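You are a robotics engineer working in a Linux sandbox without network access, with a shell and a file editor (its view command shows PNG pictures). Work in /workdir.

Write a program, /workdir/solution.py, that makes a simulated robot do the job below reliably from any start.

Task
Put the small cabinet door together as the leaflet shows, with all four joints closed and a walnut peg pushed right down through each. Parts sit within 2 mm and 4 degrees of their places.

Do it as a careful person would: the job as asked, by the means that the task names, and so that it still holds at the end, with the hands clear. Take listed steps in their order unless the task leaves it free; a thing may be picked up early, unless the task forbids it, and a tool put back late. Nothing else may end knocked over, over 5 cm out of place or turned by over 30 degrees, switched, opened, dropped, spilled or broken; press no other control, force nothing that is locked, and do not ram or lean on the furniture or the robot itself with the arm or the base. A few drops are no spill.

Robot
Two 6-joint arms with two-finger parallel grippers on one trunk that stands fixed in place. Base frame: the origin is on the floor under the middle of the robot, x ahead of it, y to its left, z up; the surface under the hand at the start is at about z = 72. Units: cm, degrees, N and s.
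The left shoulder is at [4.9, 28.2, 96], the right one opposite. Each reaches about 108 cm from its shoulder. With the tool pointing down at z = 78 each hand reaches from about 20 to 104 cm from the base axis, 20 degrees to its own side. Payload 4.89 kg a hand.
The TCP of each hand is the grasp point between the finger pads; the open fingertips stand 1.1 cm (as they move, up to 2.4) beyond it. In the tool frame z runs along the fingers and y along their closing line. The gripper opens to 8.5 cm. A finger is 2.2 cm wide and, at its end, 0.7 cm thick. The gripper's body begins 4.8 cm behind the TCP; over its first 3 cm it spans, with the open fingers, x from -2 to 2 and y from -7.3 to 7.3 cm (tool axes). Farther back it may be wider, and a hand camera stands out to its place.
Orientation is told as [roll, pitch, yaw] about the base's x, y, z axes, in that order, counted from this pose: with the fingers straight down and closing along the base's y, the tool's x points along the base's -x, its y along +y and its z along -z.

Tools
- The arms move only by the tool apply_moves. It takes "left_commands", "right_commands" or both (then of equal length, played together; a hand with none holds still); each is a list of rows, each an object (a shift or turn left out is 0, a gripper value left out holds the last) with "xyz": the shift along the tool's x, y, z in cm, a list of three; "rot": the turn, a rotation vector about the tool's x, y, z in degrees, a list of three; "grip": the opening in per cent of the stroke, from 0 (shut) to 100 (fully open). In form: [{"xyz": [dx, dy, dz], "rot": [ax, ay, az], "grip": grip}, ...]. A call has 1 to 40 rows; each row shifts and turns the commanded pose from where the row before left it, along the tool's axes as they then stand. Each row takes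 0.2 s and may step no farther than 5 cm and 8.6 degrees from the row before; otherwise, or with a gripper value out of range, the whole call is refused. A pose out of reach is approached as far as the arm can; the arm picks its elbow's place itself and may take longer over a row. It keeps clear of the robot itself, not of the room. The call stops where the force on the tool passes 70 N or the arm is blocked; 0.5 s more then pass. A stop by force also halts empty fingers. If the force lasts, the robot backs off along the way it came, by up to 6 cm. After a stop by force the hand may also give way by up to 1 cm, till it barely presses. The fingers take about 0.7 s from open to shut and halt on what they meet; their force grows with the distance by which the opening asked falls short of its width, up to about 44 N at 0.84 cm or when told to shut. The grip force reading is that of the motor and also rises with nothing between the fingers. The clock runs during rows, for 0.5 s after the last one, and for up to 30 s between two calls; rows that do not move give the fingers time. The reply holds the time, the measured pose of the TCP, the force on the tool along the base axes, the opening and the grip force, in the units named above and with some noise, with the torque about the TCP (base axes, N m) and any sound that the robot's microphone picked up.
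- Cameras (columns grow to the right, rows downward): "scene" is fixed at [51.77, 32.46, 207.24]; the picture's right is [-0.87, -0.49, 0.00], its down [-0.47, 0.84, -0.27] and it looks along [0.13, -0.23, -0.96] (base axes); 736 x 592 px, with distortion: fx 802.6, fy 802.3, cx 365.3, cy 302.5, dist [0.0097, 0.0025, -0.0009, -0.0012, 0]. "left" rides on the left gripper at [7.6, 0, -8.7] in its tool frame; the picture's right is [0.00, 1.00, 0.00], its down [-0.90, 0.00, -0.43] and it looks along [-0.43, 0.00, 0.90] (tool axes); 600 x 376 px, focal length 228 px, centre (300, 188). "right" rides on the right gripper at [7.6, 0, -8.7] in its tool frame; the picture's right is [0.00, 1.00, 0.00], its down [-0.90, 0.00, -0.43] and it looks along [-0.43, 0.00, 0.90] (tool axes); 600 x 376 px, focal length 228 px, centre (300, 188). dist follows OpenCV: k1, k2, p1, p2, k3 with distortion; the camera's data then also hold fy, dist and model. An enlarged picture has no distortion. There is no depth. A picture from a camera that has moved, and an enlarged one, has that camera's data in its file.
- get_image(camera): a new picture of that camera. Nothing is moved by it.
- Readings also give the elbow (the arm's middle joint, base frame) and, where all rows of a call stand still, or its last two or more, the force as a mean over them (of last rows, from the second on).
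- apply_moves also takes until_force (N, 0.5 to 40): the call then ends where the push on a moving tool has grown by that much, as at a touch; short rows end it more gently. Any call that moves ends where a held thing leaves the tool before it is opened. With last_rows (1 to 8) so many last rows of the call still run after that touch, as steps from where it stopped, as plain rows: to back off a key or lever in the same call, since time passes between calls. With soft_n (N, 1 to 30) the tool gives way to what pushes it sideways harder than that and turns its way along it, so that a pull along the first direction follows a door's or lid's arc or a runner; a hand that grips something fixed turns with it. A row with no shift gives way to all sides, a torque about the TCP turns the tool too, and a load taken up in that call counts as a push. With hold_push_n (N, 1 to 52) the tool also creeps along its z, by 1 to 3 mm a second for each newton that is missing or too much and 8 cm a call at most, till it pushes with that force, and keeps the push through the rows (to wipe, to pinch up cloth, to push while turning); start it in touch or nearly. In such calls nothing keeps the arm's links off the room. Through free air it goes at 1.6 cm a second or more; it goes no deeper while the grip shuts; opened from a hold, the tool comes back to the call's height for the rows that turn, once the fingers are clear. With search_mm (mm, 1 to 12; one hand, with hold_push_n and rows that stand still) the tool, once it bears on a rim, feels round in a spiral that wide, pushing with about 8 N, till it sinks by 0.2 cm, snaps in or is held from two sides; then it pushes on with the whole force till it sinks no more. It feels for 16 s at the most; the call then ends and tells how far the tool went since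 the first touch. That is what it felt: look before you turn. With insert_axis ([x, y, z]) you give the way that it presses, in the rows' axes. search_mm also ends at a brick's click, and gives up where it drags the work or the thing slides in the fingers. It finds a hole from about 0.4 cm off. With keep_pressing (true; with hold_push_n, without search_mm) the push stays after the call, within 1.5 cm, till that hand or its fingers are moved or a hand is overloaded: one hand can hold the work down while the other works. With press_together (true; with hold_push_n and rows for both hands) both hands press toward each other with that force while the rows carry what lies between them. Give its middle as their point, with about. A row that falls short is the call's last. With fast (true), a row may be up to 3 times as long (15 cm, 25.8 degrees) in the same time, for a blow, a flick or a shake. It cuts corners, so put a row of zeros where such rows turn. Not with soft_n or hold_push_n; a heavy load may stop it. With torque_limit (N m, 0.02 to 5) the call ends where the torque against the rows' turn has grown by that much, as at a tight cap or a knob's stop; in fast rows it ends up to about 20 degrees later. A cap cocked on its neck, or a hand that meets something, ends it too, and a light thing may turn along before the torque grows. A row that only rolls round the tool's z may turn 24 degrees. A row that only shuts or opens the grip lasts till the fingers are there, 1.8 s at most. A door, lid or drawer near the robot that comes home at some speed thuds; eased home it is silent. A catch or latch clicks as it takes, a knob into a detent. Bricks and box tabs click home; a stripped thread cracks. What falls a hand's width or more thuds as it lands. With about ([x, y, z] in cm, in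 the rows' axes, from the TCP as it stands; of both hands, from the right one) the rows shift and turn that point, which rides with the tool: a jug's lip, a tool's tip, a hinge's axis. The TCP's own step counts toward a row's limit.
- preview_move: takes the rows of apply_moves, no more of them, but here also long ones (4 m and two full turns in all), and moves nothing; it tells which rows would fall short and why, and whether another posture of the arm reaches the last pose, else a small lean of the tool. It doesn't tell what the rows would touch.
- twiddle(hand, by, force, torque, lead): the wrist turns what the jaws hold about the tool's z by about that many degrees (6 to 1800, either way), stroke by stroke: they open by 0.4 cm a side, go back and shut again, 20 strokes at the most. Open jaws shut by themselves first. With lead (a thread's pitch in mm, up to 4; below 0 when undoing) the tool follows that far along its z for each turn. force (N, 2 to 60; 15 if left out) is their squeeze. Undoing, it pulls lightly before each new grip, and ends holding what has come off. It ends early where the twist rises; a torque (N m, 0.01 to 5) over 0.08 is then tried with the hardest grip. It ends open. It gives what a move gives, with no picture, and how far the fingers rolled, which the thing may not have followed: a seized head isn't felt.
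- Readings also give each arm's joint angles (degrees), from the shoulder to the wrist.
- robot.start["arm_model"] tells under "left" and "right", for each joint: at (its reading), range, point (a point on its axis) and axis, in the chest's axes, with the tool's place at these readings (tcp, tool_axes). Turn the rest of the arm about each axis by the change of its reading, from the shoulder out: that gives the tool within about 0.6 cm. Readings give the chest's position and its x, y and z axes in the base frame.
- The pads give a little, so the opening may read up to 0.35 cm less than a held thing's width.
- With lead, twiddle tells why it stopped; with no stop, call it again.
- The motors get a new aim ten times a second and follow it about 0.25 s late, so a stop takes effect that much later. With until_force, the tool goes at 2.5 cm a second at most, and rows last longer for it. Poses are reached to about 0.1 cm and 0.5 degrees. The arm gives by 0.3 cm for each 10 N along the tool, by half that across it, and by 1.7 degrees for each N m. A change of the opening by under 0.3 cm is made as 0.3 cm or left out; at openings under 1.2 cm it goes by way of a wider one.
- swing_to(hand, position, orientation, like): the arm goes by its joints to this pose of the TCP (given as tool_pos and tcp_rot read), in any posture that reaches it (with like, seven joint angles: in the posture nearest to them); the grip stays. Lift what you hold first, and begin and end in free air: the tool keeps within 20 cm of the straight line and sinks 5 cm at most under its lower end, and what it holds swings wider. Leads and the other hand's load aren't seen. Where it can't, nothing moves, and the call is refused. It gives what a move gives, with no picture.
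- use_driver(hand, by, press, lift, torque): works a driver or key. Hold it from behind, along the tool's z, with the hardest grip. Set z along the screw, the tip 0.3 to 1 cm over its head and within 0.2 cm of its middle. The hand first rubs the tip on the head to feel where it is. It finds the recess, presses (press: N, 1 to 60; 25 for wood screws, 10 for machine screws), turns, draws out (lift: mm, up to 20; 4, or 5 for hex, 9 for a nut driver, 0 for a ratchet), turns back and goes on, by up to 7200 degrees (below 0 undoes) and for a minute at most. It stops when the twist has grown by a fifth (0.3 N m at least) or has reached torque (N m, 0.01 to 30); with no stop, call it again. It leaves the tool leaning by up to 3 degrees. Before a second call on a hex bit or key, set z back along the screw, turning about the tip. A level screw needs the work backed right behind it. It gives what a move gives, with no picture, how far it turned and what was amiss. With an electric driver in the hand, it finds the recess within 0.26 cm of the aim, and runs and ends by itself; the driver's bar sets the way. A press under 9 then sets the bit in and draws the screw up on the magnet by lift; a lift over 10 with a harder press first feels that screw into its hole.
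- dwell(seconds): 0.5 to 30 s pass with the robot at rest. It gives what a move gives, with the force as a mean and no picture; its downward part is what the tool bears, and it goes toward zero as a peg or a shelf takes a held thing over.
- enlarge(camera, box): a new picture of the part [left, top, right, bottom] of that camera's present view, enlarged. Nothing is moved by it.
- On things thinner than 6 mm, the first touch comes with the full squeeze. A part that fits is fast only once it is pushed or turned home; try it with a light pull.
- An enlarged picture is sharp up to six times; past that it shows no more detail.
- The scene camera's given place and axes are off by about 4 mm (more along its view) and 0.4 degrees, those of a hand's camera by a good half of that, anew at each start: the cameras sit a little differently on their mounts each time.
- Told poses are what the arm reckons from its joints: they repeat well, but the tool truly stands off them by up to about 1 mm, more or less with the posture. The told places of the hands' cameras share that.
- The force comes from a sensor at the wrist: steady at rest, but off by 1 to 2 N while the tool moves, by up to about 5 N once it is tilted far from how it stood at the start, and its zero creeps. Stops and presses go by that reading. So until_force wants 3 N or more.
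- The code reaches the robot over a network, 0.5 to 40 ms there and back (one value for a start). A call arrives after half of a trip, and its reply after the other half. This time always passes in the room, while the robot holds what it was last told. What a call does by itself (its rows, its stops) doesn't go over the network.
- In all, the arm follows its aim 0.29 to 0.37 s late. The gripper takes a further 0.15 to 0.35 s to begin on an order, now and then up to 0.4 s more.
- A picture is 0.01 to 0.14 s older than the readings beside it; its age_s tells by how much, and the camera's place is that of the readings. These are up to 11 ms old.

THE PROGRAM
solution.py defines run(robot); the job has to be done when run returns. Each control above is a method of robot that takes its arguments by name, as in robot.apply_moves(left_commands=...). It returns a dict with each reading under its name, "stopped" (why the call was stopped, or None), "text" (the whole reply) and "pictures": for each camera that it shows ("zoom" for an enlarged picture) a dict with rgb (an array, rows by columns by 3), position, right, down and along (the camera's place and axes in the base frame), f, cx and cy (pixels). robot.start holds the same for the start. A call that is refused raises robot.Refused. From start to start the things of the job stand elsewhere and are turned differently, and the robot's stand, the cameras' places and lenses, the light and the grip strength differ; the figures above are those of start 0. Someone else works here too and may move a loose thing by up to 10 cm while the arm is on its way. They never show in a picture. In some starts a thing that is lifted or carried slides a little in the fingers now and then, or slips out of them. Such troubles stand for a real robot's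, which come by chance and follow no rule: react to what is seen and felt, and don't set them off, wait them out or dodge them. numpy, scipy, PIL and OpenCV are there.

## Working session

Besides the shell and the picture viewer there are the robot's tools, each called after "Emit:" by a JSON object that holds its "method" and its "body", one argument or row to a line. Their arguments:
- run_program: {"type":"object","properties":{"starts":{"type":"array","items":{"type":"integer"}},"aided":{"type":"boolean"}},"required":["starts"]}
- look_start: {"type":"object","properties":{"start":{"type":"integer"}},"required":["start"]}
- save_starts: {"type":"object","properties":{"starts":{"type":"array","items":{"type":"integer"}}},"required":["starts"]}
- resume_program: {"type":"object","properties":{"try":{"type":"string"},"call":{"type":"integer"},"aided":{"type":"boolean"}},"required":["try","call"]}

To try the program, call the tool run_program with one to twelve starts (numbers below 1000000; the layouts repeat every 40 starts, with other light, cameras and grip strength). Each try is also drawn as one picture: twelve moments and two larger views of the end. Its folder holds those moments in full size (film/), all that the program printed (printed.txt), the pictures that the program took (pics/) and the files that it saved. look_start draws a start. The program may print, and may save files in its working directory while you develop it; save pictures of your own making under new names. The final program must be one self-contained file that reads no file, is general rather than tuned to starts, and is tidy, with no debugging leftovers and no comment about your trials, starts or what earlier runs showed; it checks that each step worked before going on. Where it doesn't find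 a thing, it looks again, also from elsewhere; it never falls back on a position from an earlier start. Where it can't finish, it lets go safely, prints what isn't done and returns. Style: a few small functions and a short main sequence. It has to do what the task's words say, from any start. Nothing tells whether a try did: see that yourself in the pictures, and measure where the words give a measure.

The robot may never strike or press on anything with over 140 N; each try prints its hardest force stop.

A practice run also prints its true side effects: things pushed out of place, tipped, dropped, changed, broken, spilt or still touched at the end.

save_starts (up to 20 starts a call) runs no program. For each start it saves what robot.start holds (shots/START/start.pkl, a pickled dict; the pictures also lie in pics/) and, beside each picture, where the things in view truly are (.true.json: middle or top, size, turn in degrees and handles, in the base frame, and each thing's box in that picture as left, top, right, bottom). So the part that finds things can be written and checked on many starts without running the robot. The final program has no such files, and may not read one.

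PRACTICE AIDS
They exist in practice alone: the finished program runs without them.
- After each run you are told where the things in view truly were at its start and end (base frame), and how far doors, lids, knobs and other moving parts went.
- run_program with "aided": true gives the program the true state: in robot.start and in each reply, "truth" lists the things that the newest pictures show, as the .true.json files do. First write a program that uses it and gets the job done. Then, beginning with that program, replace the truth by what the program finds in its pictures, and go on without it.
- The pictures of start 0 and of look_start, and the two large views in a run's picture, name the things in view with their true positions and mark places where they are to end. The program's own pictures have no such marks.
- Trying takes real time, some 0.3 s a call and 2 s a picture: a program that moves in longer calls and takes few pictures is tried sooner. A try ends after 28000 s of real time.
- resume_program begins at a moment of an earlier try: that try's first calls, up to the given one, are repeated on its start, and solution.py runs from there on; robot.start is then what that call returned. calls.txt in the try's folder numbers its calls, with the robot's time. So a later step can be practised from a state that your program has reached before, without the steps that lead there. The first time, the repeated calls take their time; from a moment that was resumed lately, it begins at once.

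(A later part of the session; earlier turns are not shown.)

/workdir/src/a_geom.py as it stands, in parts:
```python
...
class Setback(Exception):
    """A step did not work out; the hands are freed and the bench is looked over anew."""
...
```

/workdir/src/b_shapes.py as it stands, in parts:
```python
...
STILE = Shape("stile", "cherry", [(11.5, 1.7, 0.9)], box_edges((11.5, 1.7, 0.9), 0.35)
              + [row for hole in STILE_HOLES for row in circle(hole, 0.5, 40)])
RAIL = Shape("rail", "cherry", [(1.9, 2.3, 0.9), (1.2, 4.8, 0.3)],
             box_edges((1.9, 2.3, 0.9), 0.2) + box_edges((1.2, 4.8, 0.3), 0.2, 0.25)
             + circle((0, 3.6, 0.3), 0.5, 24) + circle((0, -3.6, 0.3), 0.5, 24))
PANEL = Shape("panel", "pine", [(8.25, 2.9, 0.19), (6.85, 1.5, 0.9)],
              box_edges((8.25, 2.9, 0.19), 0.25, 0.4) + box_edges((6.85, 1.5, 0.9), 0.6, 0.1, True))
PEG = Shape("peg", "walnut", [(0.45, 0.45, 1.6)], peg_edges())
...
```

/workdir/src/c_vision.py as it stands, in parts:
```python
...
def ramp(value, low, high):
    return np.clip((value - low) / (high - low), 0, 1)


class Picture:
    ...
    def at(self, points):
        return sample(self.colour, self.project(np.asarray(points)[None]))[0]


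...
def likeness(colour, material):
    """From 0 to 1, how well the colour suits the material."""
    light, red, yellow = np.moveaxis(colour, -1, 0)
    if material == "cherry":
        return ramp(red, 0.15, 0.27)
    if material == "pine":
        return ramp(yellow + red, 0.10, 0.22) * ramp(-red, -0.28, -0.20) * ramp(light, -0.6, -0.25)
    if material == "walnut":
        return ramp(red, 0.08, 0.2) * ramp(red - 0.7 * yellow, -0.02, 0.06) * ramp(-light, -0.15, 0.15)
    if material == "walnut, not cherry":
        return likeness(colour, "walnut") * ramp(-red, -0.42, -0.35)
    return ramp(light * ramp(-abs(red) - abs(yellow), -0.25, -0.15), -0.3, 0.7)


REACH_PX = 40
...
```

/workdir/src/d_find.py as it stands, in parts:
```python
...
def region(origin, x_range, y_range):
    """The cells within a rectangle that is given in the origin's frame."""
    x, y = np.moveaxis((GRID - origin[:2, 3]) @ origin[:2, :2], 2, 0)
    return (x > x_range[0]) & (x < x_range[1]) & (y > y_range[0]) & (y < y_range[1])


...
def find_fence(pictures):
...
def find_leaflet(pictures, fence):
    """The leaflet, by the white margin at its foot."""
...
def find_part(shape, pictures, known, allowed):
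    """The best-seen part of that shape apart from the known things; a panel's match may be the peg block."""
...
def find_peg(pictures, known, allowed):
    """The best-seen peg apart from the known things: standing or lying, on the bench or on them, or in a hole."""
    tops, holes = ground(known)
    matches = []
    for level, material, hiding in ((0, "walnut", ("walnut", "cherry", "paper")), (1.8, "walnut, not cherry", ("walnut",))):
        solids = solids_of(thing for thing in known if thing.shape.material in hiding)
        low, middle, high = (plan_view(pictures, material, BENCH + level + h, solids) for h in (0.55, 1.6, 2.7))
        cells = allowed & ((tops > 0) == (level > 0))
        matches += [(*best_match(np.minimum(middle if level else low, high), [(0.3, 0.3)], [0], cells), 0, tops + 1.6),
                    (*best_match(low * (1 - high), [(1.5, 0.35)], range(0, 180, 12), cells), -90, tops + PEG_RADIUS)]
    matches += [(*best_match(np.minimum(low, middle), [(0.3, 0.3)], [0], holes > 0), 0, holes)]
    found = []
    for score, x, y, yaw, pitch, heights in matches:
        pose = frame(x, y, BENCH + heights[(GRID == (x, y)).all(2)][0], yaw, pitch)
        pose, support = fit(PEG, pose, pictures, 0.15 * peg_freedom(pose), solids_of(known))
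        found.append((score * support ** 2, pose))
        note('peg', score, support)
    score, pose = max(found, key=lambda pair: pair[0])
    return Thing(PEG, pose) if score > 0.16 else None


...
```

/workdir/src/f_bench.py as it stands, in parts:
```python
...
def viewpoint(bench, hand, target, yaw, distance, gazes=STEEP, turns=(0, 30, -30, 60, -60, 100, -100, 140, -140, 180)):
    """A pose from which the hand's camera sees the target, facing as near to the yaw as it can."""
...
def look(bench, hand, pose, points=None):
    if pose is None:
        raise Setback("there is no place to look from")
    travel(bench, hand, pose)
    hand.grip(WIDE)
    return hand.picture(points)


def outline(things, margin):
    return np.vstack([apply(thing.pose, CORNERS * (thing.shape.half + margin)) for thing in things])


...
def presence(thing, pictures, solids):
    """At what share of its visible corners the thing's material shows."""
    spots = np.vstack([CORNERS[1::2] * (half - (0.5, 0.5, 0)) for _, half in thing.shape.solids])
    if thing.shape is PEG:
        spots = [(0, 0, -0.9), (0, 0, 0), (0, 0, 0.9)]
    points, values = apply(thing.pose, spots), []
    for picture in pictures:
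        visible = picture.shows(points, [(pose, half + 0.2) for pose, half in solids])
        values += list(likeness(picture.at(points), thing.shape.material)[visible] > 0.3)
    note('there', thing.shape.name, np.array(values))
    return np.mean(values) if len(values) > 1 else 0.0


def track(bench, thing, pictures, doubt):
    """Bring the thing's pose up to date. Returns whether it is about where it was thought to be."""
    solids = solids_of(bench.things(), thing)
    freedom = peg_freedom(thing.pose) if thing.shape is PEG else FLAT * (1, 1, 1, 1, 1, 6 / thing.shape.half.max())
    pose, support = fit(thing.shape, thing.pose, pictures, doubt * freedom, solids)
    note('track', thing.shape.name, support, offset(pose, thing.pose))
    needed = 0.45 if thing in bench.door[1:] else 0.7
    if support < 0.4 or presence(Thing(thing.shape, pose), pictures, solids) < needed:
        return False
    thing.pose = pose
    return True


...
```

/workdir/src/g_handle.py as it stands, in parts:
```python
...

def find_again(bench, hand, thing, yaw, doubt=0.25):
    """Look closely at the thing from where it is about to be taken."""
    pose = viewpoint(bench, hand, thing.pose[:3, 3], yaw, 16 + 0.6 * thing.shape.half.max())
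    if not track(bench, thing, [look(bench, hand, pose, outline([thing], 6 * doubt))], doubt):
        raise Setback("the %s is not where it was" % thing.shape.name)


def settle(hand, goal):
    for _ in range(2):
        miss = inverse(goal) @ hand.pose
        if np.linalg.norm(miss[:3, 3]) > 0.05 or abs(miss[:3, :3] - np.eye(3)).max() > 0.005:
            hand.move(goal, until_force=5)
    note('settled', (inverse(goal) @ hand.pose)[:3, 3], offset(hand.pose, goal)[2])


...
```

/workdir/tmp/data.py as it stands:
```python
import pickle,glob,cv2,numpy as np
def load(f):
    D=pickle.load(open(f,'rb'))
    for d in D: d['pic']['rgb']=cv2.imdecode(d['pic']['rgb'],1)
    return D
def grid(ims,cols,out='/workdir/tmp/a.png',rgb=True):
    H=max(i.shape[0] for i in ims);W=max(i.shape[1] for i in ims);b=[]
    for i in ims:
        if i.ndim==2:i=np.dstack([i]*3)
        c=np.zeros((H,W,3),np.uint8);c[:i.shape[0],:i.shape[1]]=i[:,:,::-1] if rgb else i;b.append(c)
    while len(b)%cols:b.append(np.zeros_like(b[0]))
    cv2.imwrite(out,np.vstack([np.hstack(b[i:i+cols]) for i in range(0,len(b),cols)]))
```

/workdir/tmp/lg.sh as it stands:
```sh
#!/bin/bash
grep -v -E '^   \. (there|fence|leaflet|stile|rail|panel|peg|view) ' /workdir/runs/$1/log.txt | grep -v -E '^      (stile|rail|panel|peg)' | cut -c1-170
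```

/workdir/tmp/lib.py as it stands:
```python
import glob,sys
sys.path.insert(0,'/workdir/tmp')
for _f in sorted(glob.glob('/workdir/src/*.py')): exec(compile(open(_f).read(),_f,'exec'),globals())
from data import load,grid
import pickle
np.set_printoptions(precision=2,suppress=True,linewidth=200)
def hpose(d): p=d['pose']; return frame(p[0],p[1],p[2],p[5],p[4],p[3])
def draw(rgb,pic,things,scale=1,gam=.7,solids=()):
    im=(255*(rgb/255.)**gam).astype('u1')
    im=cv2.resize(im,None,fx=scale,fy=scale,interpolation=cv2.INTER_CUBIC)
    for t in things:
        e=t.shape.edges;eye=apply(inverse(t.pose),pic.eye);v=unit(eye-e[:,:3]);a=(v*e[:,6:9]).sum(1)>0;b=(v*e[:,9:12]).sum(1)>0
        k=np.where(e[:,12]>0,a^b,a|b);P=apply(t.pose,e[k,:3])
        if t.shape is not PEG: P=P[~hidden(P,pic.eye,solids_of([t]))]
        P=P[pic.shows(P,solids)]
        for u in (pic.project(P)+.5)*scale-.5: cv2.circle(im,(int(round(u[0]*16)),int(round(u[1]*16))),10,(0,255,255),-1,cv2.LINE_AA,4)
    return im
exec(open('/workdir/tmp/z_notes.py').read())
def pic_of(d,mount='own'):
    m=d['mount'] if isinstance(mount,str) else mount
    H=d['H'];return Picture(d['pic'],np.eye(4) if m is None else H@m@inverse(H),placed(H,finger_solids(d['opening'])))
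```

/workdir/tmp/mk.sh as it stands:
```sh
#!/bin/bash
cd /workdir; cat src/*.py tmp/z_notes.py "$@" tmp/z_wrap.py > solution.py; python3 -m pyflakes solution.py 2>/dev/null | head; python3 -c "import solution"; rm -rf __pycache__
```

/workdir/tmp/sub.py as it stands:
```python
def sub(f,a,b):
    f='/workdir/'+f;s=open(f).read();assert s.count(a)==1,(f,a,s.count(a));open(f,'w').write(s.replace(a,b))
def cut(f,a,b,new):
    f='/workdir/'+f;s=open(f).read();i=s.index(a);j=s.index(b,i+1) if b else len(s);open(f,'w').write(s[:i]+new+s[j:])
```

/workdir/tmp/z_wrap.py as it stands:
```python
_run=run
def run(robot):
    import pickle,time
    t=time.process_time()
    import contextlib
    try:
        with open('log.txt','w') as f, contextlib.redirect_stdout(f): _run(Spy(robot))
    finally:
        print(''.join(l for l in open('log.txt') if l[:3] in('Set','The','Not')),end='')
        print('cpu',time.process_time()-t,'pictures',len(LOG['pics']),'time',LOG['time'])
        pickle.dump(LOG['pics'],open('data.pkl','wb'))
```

```bash
cd /workdir; grep -a -B1 -A1 'there peg' runs/021_start18/log.txt | head -70; cat tmp/v.py; cat > tmp/t29.py <<'EOF'
from lib import *
D=load('runs/021_start18/data.pkl')
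ims=[]
for i in (11,23,33,45):
    d=D[i];p=pic_of(d);ims+=[d['pic']['rgb'],np.uint8(255*np.dstack([likeness(p.colour,'walnut')]*3))]
    print(i,p.at(np.array([(71,4.9,74.3),(75.8,6.9,74.3)])))
grid(ims,4)
EOF
python3 tmp/t29.py
```

```text
   . track peg 0.75 [ 0.   -0.01  0.  ]
   . there peg [False  True  True]
Setback: the peg is not where it was
--
   . track peg 0.77 [ 0.   -0.03  0.  ]
   . there peg [ True  True  True]
   . settled [-0.01  0.05 -0.05] -0.19
--
   . track peg 0.89 [ 0.03 -0.01  0.  ]
   . there peg [ True  True  True]
   . settled [-0.02  0.   -0.03] 0.15
--
   . track peg 0.95 [0.   0.04 0.  ]
   . there peg [ True  True  True]
   . settled [-0.04 -0.04 -0.04] 0.1
--
   . track peg 0.87 [0.   0.11 0.  ]
   . there peg [ True  True  True]
   . settled [-0.01  0.01 -0.04] -0.14
--
   . track peg 0.86 [-0.01 -0.07 -0.  ]
   . there peg [ True  True  True]
   . settled [-0.02 -0.07 -0.05] -0.15
--
   . track peg 0.75 [ 0.    0.18 -0.  ]
   . there peg [False  True  True]
Setback: the peg is not where it was
--
   . track peg 0.78 [0.   0.17 0.  ]
   . there peg [False False  True]
Setback: the peg is not where it was
--
   . track peg 0.75 [0.   0.17 0.  ]
   . there peg [False  True  True]
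Setback: the peg is not where it was
--
   . track peg 0.88 [0.   0.21 0.  ]
   . there peg [False  True  True]
Setback: the peg is not where it was
--
   . track peg 0.84 [ 0.    0.17 -0.  ]
   . there peg [False  True  True]
Setback: the peg is not where it was
--
   . track peg 0.74 [ 0.    0.17 -0.  ]
   . there peg [False  True  True]
Setback: the peg is not where it was
--
   . track peg 0.86 [0.   0.18 0.  ]
   . there peg [False False  True]
Setback: the peg is not where it was
--
   . track peg 0.77 [ 0.    0.19 -0.  ]
   . there peg [False  True  True]
Setback: the peg is not where it was
from lib import *
D=load(f'runs/{sys.argv[1]}/data.pkl')
ims=[]
for i in map(int,sys.argv[2:]):
    im=(255*(D[i]['pic']['rgb']/255.)**.7).astype('u1').copy();cv2.putText(im,f"{i} t={D[i]['time']}",(5,20),0,.6,(255,0,0),2);ims.append(im)
grid(ims,min(3,len(ims)))
11 [[-0.19  0.3   0.31]
 [ 0.12  0.27  0.13]]
23 [[-0.82  0.34  0.29]
 [-0.48  0.25  0.19]]
33 [[-0.14  0.27  0.18]
 [ 0.71  0.12  0.26]]
45 [[-0.09  0.23  0.14]
 [ 0.72  0.11  0.26]]
```

View /workdir/tmp/a.png

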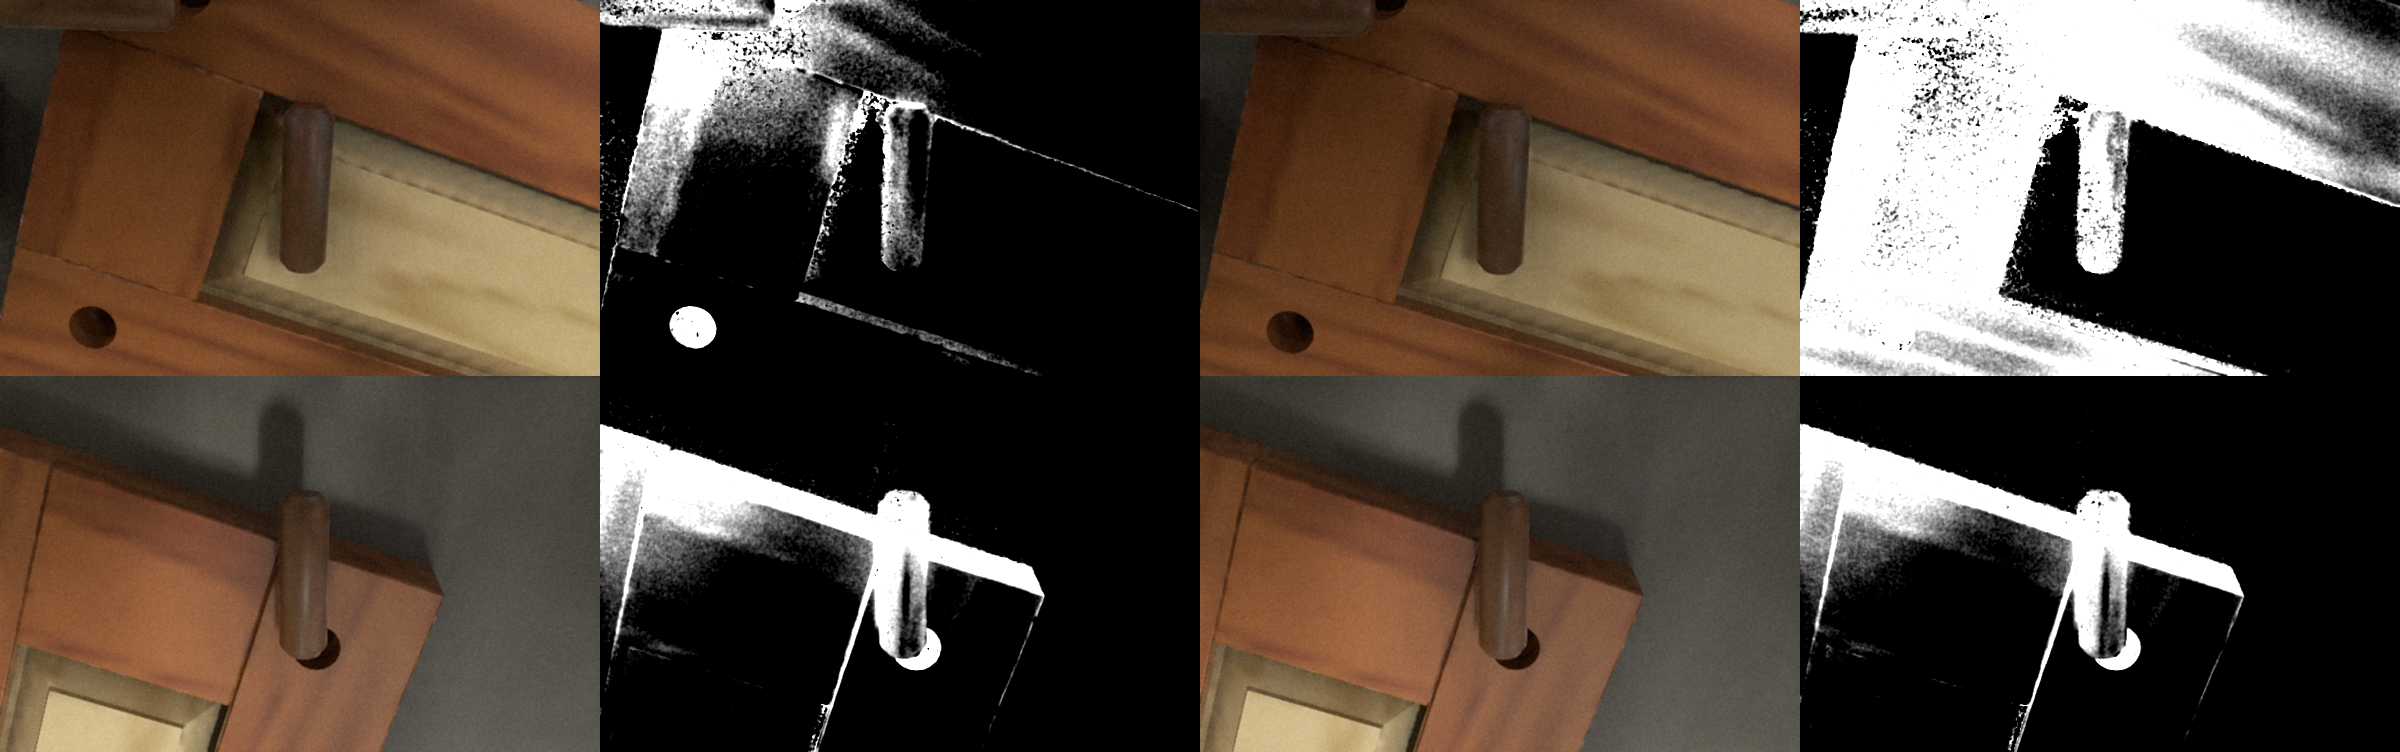

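```bash
cd /workdir; export OMP_NUM_THREADS=1; cat runs/0{16,19,20,21}_*/log.txt | grep -a -A1 'track peg' | grep -a -v '^--' | paste - - | awk '{print $4, $0}' | sort -n | cut -c1-130 | head -24; cat > tmp/e.py <<'EOF'
from sub import *
cut('src/c_vision.py','''    if material == "walnut":''','''    return ramp(light * ramp(''','''    if material == "walnut":
        return ramp(red, 0.08, 0.2) * ramp(red - 0.7 * yellow, -0.02, 0.06)
    if material == "dark walnut":
        return likeness(colour, "walnut") * ramp(-light, -0.15, 0.15)
    if material == "dark walnut, not cherry":
        return likeness(colour, "dark walnut") * ramp(-red, -0.42, -0.35)
''')
sub('src/d_find.py','''    for level, material, hiding in ((0, "walnut", ("walnut", "cherry", "paper")), (1.8, "walnut, not cherry", ("walnut",))):
''','''    for level, material, hiding in ((0, "dark walnut", ("walnut", "cherry", "paper")),
                                    (1.8, "dark walnut, not cherry", ("walnut",))):
''')
sub('src/f_bench.py','spots = [(0, 0, -0.9), (0, 0, 0), (0, 0, 0.9)]','spots = [(0, 0, z) for z in np.linspace(-1.2, 1.2, 9)]')
sub('src/f_bench.py','needed = 0.45 if thing in bench.door[1:] else 0.7','needed = 0.45 if thing.shape is PEG or thing in bench.door[1:] else 0.7')
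cut('src/g_handle.py','def find_again(','def settle(','''def find_again(bench, hand, thing, yaw, doubt=0.25):
    """Look closely at the thing from where it is about to be taken and, if need be, from the side."""
    for turn in (0, 45 * hand.sign):
        pose = viewpoint(bench, hand, thing.pose[:3, 3], yaw + turn, 16 + 0.6 * thing.shape.half.max())
        if track(bench, thing, [look(bench, hand, pose, outline([thing], 6 * doubt))], doubt):
            return
    raise Setback("the %s is not where it was" % thing.shape.name)


''')
EOF
cd tmp; python3 e.py; cd ..; tmp/mk.sh tmp/x_res.py
```

```text
0.74    . track peg 0.74 [ 0.    0.17 -0.  ]	   . there peg [False  True  True]
0.74    . track peg 0.74 [0.05 0.01 0.  ]	   . there peg [1. 1. 1.]
0.74    . track peg 0.74 [0.1  0.03 0.  ]	   . there peg [1. 1. 1.]
0.75    . track peg 0.75 [ 0.    0.18 -0.  ]	   . there peg [False  True  True]
0.75    . track peg 0.75 [ 0.   -0.01  0.  ]	   . there peg [False  True  True]
0.75    . track peg 0.75 [0.   0.17 0.  ]	   . there peg [False  True  True]
0.76    . track peg 0.76 [-0.04  0.11  0.  ]	   . there peg [1. 1. 1.]
0.76    . track peg 0.76 [-0.09  0.03  0.  ]	   . there peg [1. 1. 1.]
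0.76    . track peg 0.76 [-0.14 -0.05  0.  ]	   . there peg [1. 1. 1.]
0.77    . track peg 0.77 [ 0.    0.19 -0.  ]	   . there peg [False  True  True]
0.77    . track peg 0.77 [ 0.   -0.03  0.  ]	   . there peg [ True  True  True]
0.78    . track peg 0.78 [ 0.03 -0.03  0.  ]	   . there peg [1. 1. 1.]
0.78    . track peg 0.78 [-0.02 -0.02  0.  ]	   . there peg [1. 1. 1.]
0.78    . track peg 0.78 [0.   0.17 0.  ]	   . there peg [False False  True]
0.79    . track peg 0.79 [ 0.05 -0.01  0.  ]	   . there peg [1. 1. 1.]
0.79    . track peg 0.79 [-0.    0.11  0.  ]	   . there peg [1.   1.   0.66]
0.79    . track peg 0.79 [-0.07 -0.13  0.  ]	   . there peg [1. 1. 1.]
0.8    . track peg 0.8 [-0.01  0.02  0.  ]	   . there peg [1. 1. 1.]
0.8    . track peg 0.8 [0.01 0.1  0.  ]	   . there peg [1. 1. 1.]
0.81    . track peg 0.81 [ 0.01 -0.05  0.  ]	   . there peg [1. 1. 1.]
0.81    . track peg 0.81 [ 0.02 -0.13  0.  ]	   . there peg [1. 1. 1.]
0.81    . track peg 0.81 [ 0.11 -0.11  0.  ]	   . there peg [1. 1.]
0.81    . track peg 0.81 [-0.01  0.04  0.  ]	   . there peg [1. 1. 1.]
0.81    . track peg 0.81 [-0.01 -0.01  0.  ]	   . there peg [1. 1. 1.]
```

Emit:
{"method": "resume_program", "body": {
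  "try": "020_start18",
  "call": 405,
  "aided": true
}}

```text
start 18: the program ran to its end; ended at 1254 s after 168 calls; force stops 0; side effects: none; picture: runs/022_start18/film.png
truly, at the start (base frame, cm): door stile middle [66.3, 22.0, 72.9], turned -1.0 degrees; door rail middle [92.9, 29.4, 72.9], turned 38.0 degrees; door rail middle [82.9, 14.9, 72.9], turned -152.0 degrees; raised panel middle [103.7, 48.5, 72.9], turned -51.0 degrees; door stile middle [59.2, 8.6, 72.9], turned 128.0 degrees; walnut peg middle [77.3, 9.5, 73.6], turned 173.0 degrees; walnut peg middle [58.8, -4.1, 73.6], turned -5.0 degrees; walnut peg middle [77.1, -12.9, 73.6], turned -173.0 degrees; walnut peg middle [76.5, -22.2, 73.6], turned 49.0 degrees; peg block middle [62.2, -9.9, 72.9], turned -135.0 degrees
truly, at the end (base frame, cm): door stile middle [83.7, 8.0, 72.9], turned -135.0 degrees; door rail middle [87.7, 17.6, 72.9], turned -135.0 degrees; door rail middle [74.1, 4.1, 72.9], turned 45.0 degrees; raised panel middle [80.8, 10.8, 72.9], turned 45.0 degrees; door stile middle [78.1, 13.7, 72.9], turned 45.0 degrees; walnut peg middle [90.3, 15.0, 73.9], turned -48.0 degrees; walnut peg middle [71.6, 6.7, 73.9], turned -75.0 degrees; walnut peg middle [85.2, 20.1, 73.9], turned -140.0 degrees; walnut peg middle [76.7, 1.5, 73.9], turned 132.0 degrees; peg block middle [62.2, -9.9, 72.9], turned -135.0 degrees
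The door is together and pegged.
cpu 111.025567349 pictures 29 time 1253.7
```

Emit:
{"method": "resume_program", "body": {
  "try": "020_start11",
  "call": 364,
  "aided": true
}}

```text
start 11: the program ran to its end; ended at 1158 s after 163 calls; force stops 0; side effects: none; picture: runs/023_start11/film.png
truly, at the start (base frame, cm): door stile middle [67.0, -0.3, 72.9], turned 61.0 degrees; door rail middle [78.8, -4.6, 72.9], turned -10.0 degrees; door rail middle [63.8, 21.5, 72.9], turned -143.0 degrees; raised panel middle [87.8, 25.1, 72.9], turned 10.0 degrees; door stile middle [69.7, -25.5, 72.9], turned 58.0 degrees; walnut peg middle [92.0, -17.0, 73.6], turned 76.0 degrees; walnut peg middle [92.3, -34.1, 73.6], turned 8.0 degrees; walnut peg middle [91.5, -30.3, 73.6], turned 124.0 degrees; walnut peg middle [93.2, -45.7, 73.6], turned -17.0 degrees
truly, at the end (base frame, cm): door stile middle [83.6, -5.4, 72.9], turned -90.0 degrees; door rail middle [79.6, 4.2, 72.9], turned -90.0 degrees; door rail middle [79.6, -15.0, 72.9], turned 90.0 degrees; raised panel middle [79.6, -5.4, 72.9], turned -90.0 degrees; door stile middle [75.6, -5.3, 72.9], turned 90.0 degrees; walnut peg middle [83.2, -15.0, 73.9], turned 76.0 degrees; walnut peg middle [83.2, 4.2, 73.9], turned -46.0 degrees; walnut peg middle [75.9, -14.9, 73.9], turned -107.0 degrees; walnut peg middle [76.0, 4.3, 73.9], turned -104.0 degrees
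The door is together and pegged.
cpu 19.297486076000002 pictures 28 time 1158.0
```

Emit:
{"method": "resume_program", "body": {
  "try": "020_start10",
  "call": 353,
  "aided": true
}}

```text
start 10: the program ran to its end; ended at 1115 s after 169 calls; force stops 0; side effects: none; picture: runs/024_start10/film.png
truly, at the start (base frame, cm): door stile middle [62.8, 15.5, 72.9], turned 93.0 degrees; door rail middle [78.4, 2.8, 72.9], turned 152.0 degrees; door rail middle [92.5, 1.8, 72.9], turned -11.0 degrees; raised panel middle [80.9, 29.4, 72.9], turned 174.0 degrees; door stile middle [69.4, -15.5, 72.9], turned -148.0 degrees; walnut peg middle [97.2, -26.7, 73.6], turned -120.0 degrees; walnut peg middle [78.5, -31.8, 74.4], turned -77.0 degrees; walnut peg middle [93.5, -27.3, 73.6], turned 122.0 degrees; walnut peg middle [95.5, -36.2, 73.6], turned -86.0 degrees; peg block middle [78.9, -33.7, 72.9], turned -77.0 degrees
truly, at the end (base frame, cm): door stile middle [75.6, -4.6, 72.9], turned 90.0 degrees; door rail middle [79.6, 5.0, 72.9], turned -90.0 degrees; door rail middle [79.6, -14.2, 72.9], turned 90.0 degrees; raised panel middle [79.5, -4.5, 72.9], turned 90.0 degrees; door stile middle [83.6, -4.6, 72.9], turned -90.0 degrees; walnut peg middle [76.0, -14.2, 73.9], turned 134.0 degrees; walnut peg middle [83.2, -14.2, 73.9], turned 135.0 degrees; walnut peg middle [76.0, 5.0, 73.9], turned -75.0 degrees; walnut peg middle [83.2, 5.1, 73.9], turned 16.0 degrees
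The door is together and pegged.
cpu 18.778439047 pictures 29 time 1115.5
```

Emit:
{"method": "resume_program", "body": {
  "try": "020_start22",
  "call": 368,
  "aided": true
}}

```text
start 22: the program ran to its end; ended at 1167 s after 155 calls; force stops 0; side effects: none; picture: runs/025_start22/film.png
truly, at the start (base frame, cm): door stile middle [77.5, 7.1, 72.9], turned -56.0 degrees; door rail middle [89.1, 30.9, 72.9], turned -129.0 degrees; door rail middle [87.2, 20.0, 72.9], turned -111.0 degrees; raised panel middle [109.5, 19.9, 72.9], turned 55.0 degrees; door stile middle [55.0, -7.5, 72.9], turned 16.0 degrees; walnut peg middle [70.4, -1.8, 73.6], turned 82.0 degrees; walnut peg middle [78.3, -22.5, 73.6], turned 37.0 degrees; walnut peg middle [69.9, -24.4, 73.6], turned 50.0 degrees; walnut peg middle [74.8, -25.9, 73.6], turned -21.0 degrees; peg block middle [69.3, -17.0, 72.9], turned -135.0 degrees
truly, at the end (base frame, cm): door stile middle [90.8, 0.8, 72.9], turned -135.0 degrees; door rail middle [81.1, -3.1, 72.9], turned 45.0 degrees; door rail middle [94.7, 10.4, 72.9], turned -135.0 degrees; raised panel middle [87.9, 3.7, 72.9], turned 45.0 degrees; door stile middle [85.1, 6.5, 72.9], turned 45.0 degrees; walnut peg middle [97.3, 7.9, 73.9], turned -162.0 degrees; walnut peg middle [92.2, 13.0, 73.9], turned 68.0 degrees; walnut peg middle [83.7, -5.7, 73.9], turned 74.0 degrees; walnut peg middle [78.5, -0.6, 73.9], turned -101.0 degrees; peg block middle [69.3, -17.0, 72.9], turned -135.0 degrees
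The door is together and pegged.
cpu 15.795913955999998 pictures 26 time 1166.7
```

```bash
cd /workdir; export OMP_NUM_THREADS=1; for r in 022_start18 023_start11 024_start10 025_start22; do echo == $r; tmp/lg.sh $r | grep -a -E 'FETCH|took|STOP|TEXT|sunk|pressed|Setback|DOOR|REACH|unseated' | cut -c1-140; done
```

```text
== 022_start18
   DOOR [ 0.23 -0.18 -0.23] [-0.04  0.03 -0.03] [-0.   -0.07 -0.06] [-0.07 -0.01 -0.07] [-0.02 -0.02 -0.05]
   . FETCH peg left cost 0.0 [75.83  6.73] -> [62.72 -0.57]
   . took peg 0.92
   . FETCH peg left cost 0.0 [62.68 -0.61] -> [90.18 14.93]
   . took peg 0.92
      STOP left stopped in row 24 (left hand): the force on the tool changed by as muc [90.15 15.05 76.79] [ 0.  -0.3  1. ]
   . sunk [ 0.05 -0.02  0.01] [ 0.  -0.3  1. ]
   . pressed -0.04 [-2.2 -0.1 17.3]
   . FETCH peg right cost 2.6 [72.37  0.7 ] -> [62.72 -0.57]
   . took peg 3.2
   . FETCH peg left cost 0.0 [62.71 -0.56] -> [58.47 -0.57]
   . took peg 0.92
   . FETCH peg left cost 0.0 [58.5 -0.6] -> [76.54  1.42]
   . took peg 0.92
      STOP left stopped in row 24 (left hand): the force on the tool changed by as muc [76.71  1.52 76.7 ] [-0.2  0.   0.7]
   . sunk [ 0.04  0.03 -0.02] [-0.2  0.   0.7]
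      STOP left stopped in row 27 (left hand): the force on the tool changed by as muc [76.63  1.34 77.92] [-1.3 -0.1  2.7]
   . pressed 0.03 [-1.3 -0.1  2.7]
   . FETCH peg left cost 0.0 [71.11  4.81] -> [69.09 22.76]
   . took peg 0.92
      STOP left stopped in row 10 (left hand): the force on the tool changed by as muc [70.84 24.17 74.58] [-0.1  0.6  0.2]
   . FETCH peg left cost 0.0 [69.11 22.76] -> [71.5   6.54]
   . took peg 0.92
      STOP left stopped in row 10 (left hand): the force on the tool changed by as muc [71.69  6.62 78.02] [-0.2 -0.4  0.8]
   . sunk [ 0.05 -0.03  1.33] [-0.2 -0.4  0.8]
      STOP left stopped in row 21 (left hand): the force on the tool changed by as muc [71.62  6.68 76.7 ] [-0.2 -0.6  0.2]
   . sunk [-0.02  0.03  0.01] [-0.2 -0.6  0.2]
      STOP left stopped in row 27 (left hand): the force on the tool changed by as muc [71.61  6.45 77.9 ] [-0.4  0.1  1.1]
   . pressed 0.01 [-0.4  0.1  1.1]
   . FETCH peg left cost 0.0 [ 77.09 -13.03] -> [85.14 20.04]
   . took peg 0.92
      STOP left stopped in row 24 (left hand): the force on the tool changed by as muc [85.13 20.14 76.67] [-0.2 -0.3  0.8]
   . sunk [-0.01 -0.08 -0.04] [-0.2 -0.3  0.8]
      STOP left stopped in row 27 (left hand): the force on the tool changed by as muc [85.29 20.06 77.89] [-1.3  0.1  3.2]
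   . pressed 0.0 [-1.3  0.1  3.2]
   DOOR [ 0.19 -0.25 -0.28] [-0.03  0.03 -0.13] [-0.04 -0.02 -0.26] [ 0.07 -0.02 -0.04] [-0.04  0.04 -0.14]
== 023_start11
   DOOR [ 0.15  0.03 -0.28] [-0.07  0.05 -0.06] [-0.03  0.   -0.22] [ 0.04 -0.07  0.02] [-0.06 -0.01 -0.03]
   . FETCH peg right cost 0.0 [70.6  -1.77] -> [59.73 -2.35]
   . took peg 0.92
   . FETCH peg left cost 0.0 [59.71 -2.38] -> [83.31  4.31]
   . took peg 0.92
   . sunk [ 0.02  0.   -0.02] [-2.2 -0.9  5.8]
      STOP left stopped in row 28 (left hand): the force on the tool changed by as muc [83.33  4.34 77.82] [-1.5 -1.   2. ]
   . pressed -0.07 [-1.5 -1.   2. ]
   . FETCH peg right cost 0.0 [ 75.58 -13.  ] -> [ 83.36 -14.89]
   . took peg 0.92
      STOP right stopped in row 24 (right hand): the force on the tool changed by as mu [ 83.35 -15.    76.75] [0.8 0.5 1.1]
   . sunk [ 0.04 -0.01  0.01] [0.8 0.5 1.1]
      STOP right stopped in row 27 (right hand): the force on the tool changed by as mu [ 83.45 -14.82  77.93] [0.2 0.1 1.1]
   . pressed 0.04 [0.2 0.1 1.1]
   . FETCH peg right cost 1.0 [ 75.43 -18.82] -> [ 74.94 -26.21]
   . took peg 3.2
   . FETCH peg right cost 0.0 [ 75.01 -26.21] -> [ 71.97 -29.24]
   . took peg 0.92
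   . FETCH peg right cost 0.0 [ 71.92 -29.26] -> [ 76.17 -14.85]
   . took peg 0.92
      STOP right stopped in row 24 (right hand): the force on the tool changed by as mu [ 76.09 -14.86  76.75] [ 1.1  0.1 -0.2]
   . sunk [-0.03  0.05 -0.02] [ 1.1  0.1 -0.2]
      STOP right stopped in row 26 (right hand): the force on the tool changed by as mu [ 76.36 -14.88  77.92] [0.1 0.2 0.8]
   . pressed 0.03 [0.1 0.2 0.8]
   . FETCH peg right cost 0.0 [ 82.96 -22.27] -> [ 74.94 -26.21]
   . took peg 0.92
   . FETCH peg right cost 0.0 [ 74.96 -26.3 ] -> [76.13  4.35]
   . took peg 0.92
   . sunk [0.04 0.01 0.  ] [-0.4 -0.4  5.1]
      STOP right stopped in row 27 (right hand): the force on the tool changed by as mu [76.13  4.38 77.92] [0.9 0.5 0.6]
   . pressed 0.03 [0.9 0.5 0.6]
   DOOR [ 0.18  0.02 -0.39] [-0.05  0.06 -0.08] [-0.03 -0.01 -0.28] [ 0.01 -0.06  0.06] [-0.06  0.03 -0.04]
== 024_start10
   DOOR [-0.39 -0.09  0.06] [ 0.01  0.05 -0.02] [ 0.01 -0.07 -0.01] [-0.04  0.   -0.14] [ 0.02 -0.02  0.09]
   . FETCH peg right cost 1.17 [78.16 -9.12] -> [ 83.56 -25.94]
   . took peg 0.94
   . FETCH peg right cost 2.0 [ 83.57 -25.94] -> [83.12  5.04]
   . took peg 0.94
      STOP right stopped in row 10 (right hand): the force on the tool changed by as mu [82.8   4.79 78.24] [-0.2  0.   1.4]
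   . sunk [-0.03  0.01  1.43] [-0.2  0.   1.4]
      STOP right stopped in row 23 (right hand): the force on the tool changed by as mu [82.82  4.72 76.95] [-0.6  0.   2.1]
   . sunk [-0.   -0.04  0.13] [-0.6  0.   2.1]
   . pressed -0.01 [-1.8 -1.6 17.3]
   . FETCH peg right cost 1.17 [ 74.35 -24.63] -> [ 68.56 -25.9 ]
   . took peg 0.94
      STOP right stopped in row 9 (right hand): the force on the tool changed by as muc [ 70.11 -27.54  75.15] [-2.6  0.9  1.9]
   . FETCH peg right cost 0.0 [ 68.57 -25.91] -> [ 83.06 -14.16]
   . took peg 0.94
   . sunk [-0.02 -0.    0.01] [-1.7  0.1  4.9]
      STOP right stopped in row 27 (right hand): the force on the tool changed by as mu [ 83.2  -14.16  77.93] [-0.4 -0.2  2.5]
   . pressed 0.04 [-0.4 -0.2  2.5]
   . FETCH peg right cost 0.0 [69.77 -6.68] -> [59.6  -7.88]
   . took peg 0.94
      STOP right stopped in row 9 (right hand): the force on the tool changed by as muc [61.27 -9.49 74.78] [-2.7  1.3  2.1]
   . FETCH peg right cost 0.0 [59.71 -7.89] -> [ 75.9  -14.16]
   . took peg 0.94
      STOP right stopped in row 22 (right hand): the force on the tool changed by as mu [ 75.8  -14.22  76.81] [-0.9  0.1  1.9]
   . sunk [-0.02 -0.03  0.12] [-0.9  0.1  1.9]
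      STOP right stopped in row 26 (right hand): the force on the tool changed by as mu [ 76.03 -14.15  77.92] [-1.4  0.5  3. ]
   . pressed 0.03 [-1.4  0.5  3. ]
   . FETCH peg right cost 0.0 [52.49 -4.04] -> [56.61 -4.87]
   . took peg 0.94
   . FETCH peg right cost 0.0 [56.66 -4.87] -> [75.92  5.04]
   . took peg 0.94
      STOP right stopped in row 24 (right hand): the force on the tool changed by as mu [76.    4.97 76.75] [-1.  -0.2  1.7]
   . sunk [ 0.01 -0.02  0.  ] [-1.  -0.2  1.7]
      STOP right stopped in row 27 (right hand): the force on the tool changed by as mu [76.12  5.16 77.93] [-1.6 -0.1  2.1]
   . pressed 0.04 [-1.6 -0.1  2.1]
   DOOR [-0.4  -0.12 -0.09] [0.01 0.06 0.03] [ 0.02 -0.08  0.05] [-0.02 -0.02 -0.07] [ 0.   -0.05  0.12]
== 025_start22
   DOOR [ 0.29 -0.03 -0.07] [ 0.    0.01 -0.05] [-0.02  0.01 -0.04] [-0.01 -0.01  0.01] [-0.02 -0.04  0.05]
   . FETCH peg right cost 0.0 [80.72 -0.9 ] -> [69.65 -7.64]
   . took peg 0.92
   . FETCH peg left cost 4.17 [69.69 -7.61] -> [97.11  7.76]
   . took peg 0.92
   . sunk [ 0.06  0.01 -0.03] [-0.2  3.7  3.4]
   . pressed -0.1 [-2.   4.5 13.4]
   . FETCH peg right cost 1.17 [75.72 -7.33] -> [69.65 -7.64]
   . took peg 0.97
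   . FETCH peg right cost 0.0 [75.45 -4.67] -> [65.41 -3.39]
   . took peg 0.92
   . FETCH peg right cost 0.0 [65.4  -3.42] -> [83.54 -5.82]
   . took peg 0.92
   . sunk [0.   0.07 0.  ] [-0.1 -1.4  4.1]
      STOP right stopped in row 26 (right hand): the force on the tool changed by as mu [83.56 -5.81 77.96] [ 0.2 -1.4  2.4]
   . pressed 0.07 [ 0.2 -1.4  2.4]
   . FETCH peg right cost 0.0 [69.71 -7.69] -> [78.49 -0.76]
   . took peg 0.92
   . sunk [-0.01  0.01  0.02] [-0.6 -1.4  3.6]
      STOP right stopped in row 26 (right hand): the force on the tool changed by as mu [78.64 -0.72 77.96] [ 0.7 -1.2  1.3]
   . pressed 0.07 [ 0.7 -1.2  1.3]
   . FETCH peg left cost 4.17 [ 78.27 -22.6 ] -> [92.06 12.83]
   . took peg 0.97
   . sunk [ 0.05 -0.03 -0.06] [-0.3  3.7  2.5]
   . pressed -0.21 [-1.7  0.5 15.6]
   DOOR [ 0.28 -0.01 -0.03] [ 0.    0.01 -0.04] [ 0.02 -0.03 -0.  ] [ 0.01 -0.01  0.04] [ 0.01 -0.01 -0.09]
```

```bash
cd /workdir; export OMP_NUM_THREADS=1; cat > tmp/t30.py <<'EOF'
from lib import *
import io
def surveys(D):
    out=[];cur=[]
    for i,d in enumerate(D+[None]):
        if d is not None and abs(d['pic']['f']-325.7)<1.5: cur.append(i)
        else:
            if len(cur)>=4: out.append(cur)
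            cur=[]
    return out
for r in sys.argv[1:]:
    D=load(f'{r}/data.pkl');SS=surveys(D)
    I=[s for s in SS if all(D[i]['mount'] is not None for i in s)][0]
    for I in (SS[0],I):
        P=[pic_of(D[i]) for i in I];T=list({(o['name'],tuple(o['centre'])):o for i in I for o in D[i]['truth'] or []}.values())
        with contextlib.redirect_stdout(None):
            fence=find_fence(P);leaf=find_leaflet(P,fence)
            if not leaf: print(r,'no leaflet');continue
            known=[fence,leaf];allowed=region(fence.pose,(-59,59),(-35,34))
            for sh in (STILE,RAIL,RAIL,PANEL,STILE,PANEL):
                t=find_part(sh,P,known,allowed);known+=[t] if t else []
        res=[]
        for k in range(5):
            o=io.StringIO()
            with contextlib.redirect_stdout(o): t=find_peg(P,known,allowed)
            sc=max(float(l.split()[2])*float(l.split()[3])**2 for l in o.getvalue().strip().split('\n'))
            if t: known.append(t);res.append('%.2f/%.2f'%(sc,min(np.linalg.norm(t.pose[:3,3]-o['centre']) for o in T if 'walnut' in o['name'])))
            else: res.append('(%.2f)'%sc);break
        print(r,len(P),len(known)-2,*res,flush=True)
EOF
(python3 tmp/t30.py runs/019_start{2,3,4,6,7,8,10,11} runs/016_start{0,9} > tmp/o1.txt 2>&1 &  python3 tmp/t30.py runs/019_start{12,14,15,16} runs/020_start{17,18,20} runs/016_start{22,26} > tmp/o2.txt 2>&1; wait); cat tmp/o1.txt tmp/o2.txt
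```

```text
runs/019_start2 4 11 0.59/0.08 0.41/0.21 0.28/0.20 0.26/0.15 0.20/41.18
runs/019_start2 10 10 0.72/0.15 0.68/0.09 0.52/0.06 0.60/0.21 (0.10)
runs/019_start3 4 10 0.33/0.39 0.32/0.42 0.27/0.34 0.23/0.29 (0.13)
runs/019_start3 10 10 0.63/0.12 0.49/0.07 0.40/0.13 0.36/0.14 (0.10)
runs/019_start4 4 10 0.55/0.31 0.59/0.23 0.46/0.30 0.46/0.27 (0.12)
runs/019_start4 10 10 0.60/0.13 0.60/0.17 0.60/0.09 0.55/0.16 (0.11)
runs/019_start6 4 8 0.43/0.22 0.24/0.15 (0.11)
runs/019_start6 10 10 0.56/0.12 0.49/0.12 0.38/0.19 0.44/0.10 (0.11)
runs/019_start7 4 11 0.50/0.08 0.41/0.25 0.37/0.16 0.32/0.19 0.17/43.65
runs/019_start7 10 10 0.65/0.06 0.50/0.04 0.52/0.05 0.48/0.08 (0.09)
runs/019_start8 4 10 0.43/0.32 0.47/0.22 0.44/0.26 0.41/0.13 (0.15)
runs/019_start8 10 10 0.37/0.09 0.33/0.07 0.28/0.06 0.25/0.14 (0.11)
runs/019_start10 4 11 0.56/0.80 0.51/22.43 0.44/0.63 0.24/59.09 0.23/0.17
runs/019_start10 10 10 0.51/0.20 0.50/0.03 0.47/0.13 0.35/0.05 (0.10)
runs/019_start11 4 9 0.65/0.81 0.63/0.90 0.53/0.99 (0.11)
runs/019_start11 10 10 0.71/0.29 0.70/0.29 0.57/0.23 0.31/0.27 (0.12)
runs/016_start0 4 10 0.29/0.13 0.30/0.13 0.28/0.20 0.29/0.18 (0.06)
runs/016_start0 10 10 0.47/0.10 0.47/0.07 0.47/0.06 0.39/0.10 (0.09)
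runs/016_start9 4 10 0.61/0.32 0.54/0.42 0.40/0.27 0.18/0.37 (0.11)
runs/016_start9 10 10 0.72/0.12 0.63/0.03 0.55/0.07 0.59/0.08 (0.14)
runs/019_start12 4 7 0.22/0.26 (0.14)
runs/019_start12 10 10 0.32/0.11 0.38/0.08 0.40/0.12 0.25/0.19 (0.07)
runs/019_start14 4 10 0.58/0.45 0.34/0.40 0.39/0.03 0.35/0.55 (0.12)
runs/019_start14 10 10 0.52/0.15 0.61/0.19 0.50/0.12 0.41/0.13 (0.09)
runs/019_start15 4 10 0.39/0.09 0.35/0.40 0.35/0.26 0.28/0.21 (0.15)
runs/019_start15 10 10 0.69/0.07 0.67/0.08 0.56/0.09 0.41/0.18 (0.06)
runs/019_start16 4 11 0.58/0.12 0.34/0.15 0.26/11.40 0.26/0.09 0.17/0.17
runs/019_start16 10 10 0.66/0.11 0.33/0.04 0.30/0.09 0.27/0.09 (0.06)
runs/020_start17 4 10 0.53/0.06 0.38/0.16 0.32/0.20 0.31/0.17 (0.08)
runs/020_start17 10 10 0.46/0.05 0.51/0.08 0.50/0.07 0.43/0.07 (0.12)
runs/020_start18 4 9 0.35/0.08 0.29/0.13 0.27/0.12 (0.16)
runs/020_start18 10 10 0.27/0.11 0.34/0.24 0.26/0.10 0.28/0.15 (0.06)
runs/020_start20 4 11 0.70/0.17 0.23/0.18 0.24/0.30 0.24/0.27 0.22/41.35
runs/020_start20 10 10 0.69/0.24 0.63/0.08 0.55/0.09 0.49/0.13 (0.15)
runs/016_start22 4 10 0.32/0.10 0.36/0.22 0.30/0.03 0.24/0.16 (0.09)
runs/016_start22 10 10 0.52/0.06 0.47/0.11 0.48/0.09 0.26/0.18 (0.05)
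runs/016_start26 4 10 0.39/0.22 0.39/0.21 0.30/0.17 0.28/0.20 (0.09)
runs/016_start26 10 10 0.57/0.12 0.62/0.08 0.45/0.06 0.36/0.10 (0.08)
```

```bash
cd /workdir; export OMP_NUM_THREADS=1; cp -r src tmp/src_v3; (timeout 560 python3 tmp/sim.py 0 60 2 > tmp/o1.txt 2>&1 &  timeout 560 python3 tmp/sim.py 1 60 2 > tmp/o2.txt 2>&1; wait); cat tmp/o1.txt tmp/o2.txt | cut -c1-200; tmp/mk.sh
```

```text
0 OK {'calls': 247, 'pics': 60, 'far': 0, 'takes': 15} 10 {}
2 OK {'calls': 229, 'pics': 57, 'far': 0, 'takes': 14} 10 {}
4 OK {'calls': 220, 'pics': 55, 'far': 0, 'takes': 13} 9 {}
6 OK {'calls': 251, 'pics': 61, 'far': 0, 'takes': 16} 11 {}
8 OK {'calls': 214, 'pics': 55, 'far': 0, 'takes': 13} 8 {}
10 OK {'calls': 250, 'pics': 60, 'far': 0, 'takes': 16} 11 {}
12 OK {'calls': 223, 'pics': 57, 'far': 0, 'takes': 14} 9 {}
14 OK {'calls': 226, 'pics': 56, 'far': 0, 'takes': 14} 9 {}
16 OK {'calls': 237, 'pics': 59, 'far': 0, 'takes': 15} 10 {}
18 OK {'calls': 231, 'pics': 59, 'far': 0, 'takes': 15} 10 {}
20 OK {'calls': 232, 'pics': 57, 'far': 0, 'takes': 14} 10 {}
22 FAIL {'calls': 140, 'pics': 66, 'far': 0, 'takes': 6} 4 {'Setback: the panel cannot be moved': 3, 'Not done: fitting the panel, fitting the second stile, pegging joint 1, pegging joint 2, pegging j
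24 OK {'calls': 230, 'pics': 57, 'far': 0, 'takes': 14} 10 {}
26 OK {'calls': 236, 'pics': 59, 'far': 0, 'takes': 15} 10 {}
28 OK {'calls': 217, 'pics': 55, 'far': 0, 'takes': 13} 8 {}
30 OK {'calls': 243, 'pics': 58, 'far': 0, 'takes': 15} 11 {}
32 OK {'calls': 228, 'pics': 57, 'far': 0, 'takes': 14} 11 {}
34 OK {'calls': 220, 'pics': 55, 'far': 0, 'takes': 13} 9 {}
36 OK {'calls': 237, 'pics': 59, 'far': 0, 'takes': 15} 10 {}
38 OK {'calls': 224, 'pics': 57, 'far': 0, 'takes': 14} 10 {}
40 OK {'calls': 240, 'pics': 58, 'far': 0, 'takes': 15} 11 {}
42 OK {'calls': 235, 'pics': 59, 'far': 0, 'takes': 15} 11 {}
44 OK {'calls': 237, 'pics': 59, 'far': 0, 'takes': 15} 11 {}
46 OK {'calls': 253, 'pics': 63, 'far': 0, 'takes': 17} 13 {}
48 OK {'calls': 235, 'pics': 59, 'far': 0, 'takes': 15} 11 {}
50 OK {'calls': 229, 'pics': 57, 'far': 0, 'takes': 14} 10 {}
52 OK {'calls': 227, 'pics': 57, 'far': 0, 'takes': 14} 11 {}
54 OK {'calls': 227, 'pics': 57, 'far': 0, 'takes': 14} 10 {}
56 OK {'calls': 222, 'pics': 57, 'far': 0, 'takes': 14} 10 {}
58 OK {'calls': 237, 'pics': 59, 'far': 0, 'takes': 15} 12 {}
stile 67 height,points,exposed,straight exposed,length [77.13  3.04 15.31 21.07 24.67] [80.    4.   44.   54.   67.75]
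rail 74 height,points,exposed,straight exposed,length [76.76  3.03  5.68 14.08 28.28] [80.    4.   20.   48.   69.06]
panel 33 height,points,exposed,straight exposed,length [77.39  3.79  8.55 23.27 46.76] [80.    4.   38.   46.   72.29]
peg 134 height,points,exposed,straight exposed,length [78.57  3.31  7.37 16.16 36.43] [82.    4.   22.   46.   82.29]
1 OK {'calls': 241, 'pics': 59, 'far': 0, 'takes': 15} 10 {}
3 OK {'calls': 239, 'pics': 59, 'far': 0, 'takes': 15} 10 {}
5 OK {'calls': 251, 'pics': 61, 'far': 0, 'takes': 16} 12 {}
7 OK {'calls': 223, 'pics': 55, 'far': 0, 'takes': 13} 9 {}
9 OK {'calls': 267, 'pics': 82, 'far': 0, 'takes': 14} 10 {}
11 OK {'calls': 263, 'pics': 83, 'far': 0, 'takes': 15} 10 {}
13 OK {'calls': 239, 'pics': 59, 'far': 0, 'takes': 15} 10 {}
15 OK {'calls': 250, 'pics': 61, 'far': 0, 'takes': 16} 11 {}
17 OK {'calls': 242, 'pics': 61, 'far': 0, 'takes': 16} 11 {}
19 OK {'calls': 240, 'pics': 58, 'far': 0, 'takes': 15} 11 {}
21 OK {'calls': 242, 'pics': 59, 'far': 0, 'takes': 15} 11 {}
23 OK {'calls': 227, 'pics': 57, 'far': 0, 'takes': 14} 10 {}
25 OK {'calls': 225, 'pics': 57, 'far': 0, 'takes': 14} 9 {}
27 OK {'calls': 226, 'pics': 57, 'far': 0, 'takes': 14} 9 {}
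29 OK {'calls': 232, 'pics': 57, 'far': 0, 'takes': 14} 11 {}
31 OK {'calls': 234, 'pics': 57, 'far': 0, 'takes': 14} 10 {}
33 OK {'calls': 230, 'pics': 57, 'far': 0, 'takes': 14} 10 {}
35 OK {'calls': 239, 'pics': 59, 'far': 0, 'takes': 15} 11 {}
37 OK {'calls': 220, 'pics': 55, 'far': 0, 'takes': 13} 9 {}
39 OK {'calls': 259, 'pics': 81, 'far': 0, 'takes': 14} 10 {}
41 OK {'calls': 253, 'pics': 81, 'far': 0, 'takes': 14} 10 {}
43 OK {'calls': 230, 'pics': 57, 'far': 0, 'takes': 14} 10 {}
45 OK {'calls': 250, 'pics': 61, 'far': 0, 'takes': 16} 12 {}
47 OK {'calls': 233, 'pics': 59, 'far': 0, 'takes': 14} 10 {}
49 OK {'calls': 227, 'pics': 56, 'far': 0, 'takes': 14} 10 {}
51 OK {'calls': 241, 'pics': 59, 'far': 0, 'takes': 15} 11 {}
53 OK {'calls': 247, 'pics': 61, 'far': 0, 'takes': 16} 12 {}
55 OK {'calls': 229, 'pics': 57, 'far': 0, 'takes': 14} 10 {}
57 OK {'calls': 260, 'pics': 63, 'far': 0, 'takes': 17} 14 {}
59 OK {'calls': 240, 'pics': 59, 'far': 0, 'takes': 15} 12 {}
stile 73 height,points,exposed,straight exposed,length [77.67  2.92 16.33 22.85 24.95] [80.    4.   44.   52.   62.16]
rail 79 height,points,exposed,straight exposed,length [76.48  2.97  5.75 11.75 25.67] [78.    4.   18.   38.   65.58]
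panel 38 height,points,exposed,straight exposed,length [77.32  3.66  7.68 22.37 40.87] [78.    4.   28.   50.   63.49]
peg 130 height,points,exposed,straight exposed,length [78.55  3.39  6.97 16.54 38.29] [82.    4.   18.   44.   80.83]
```

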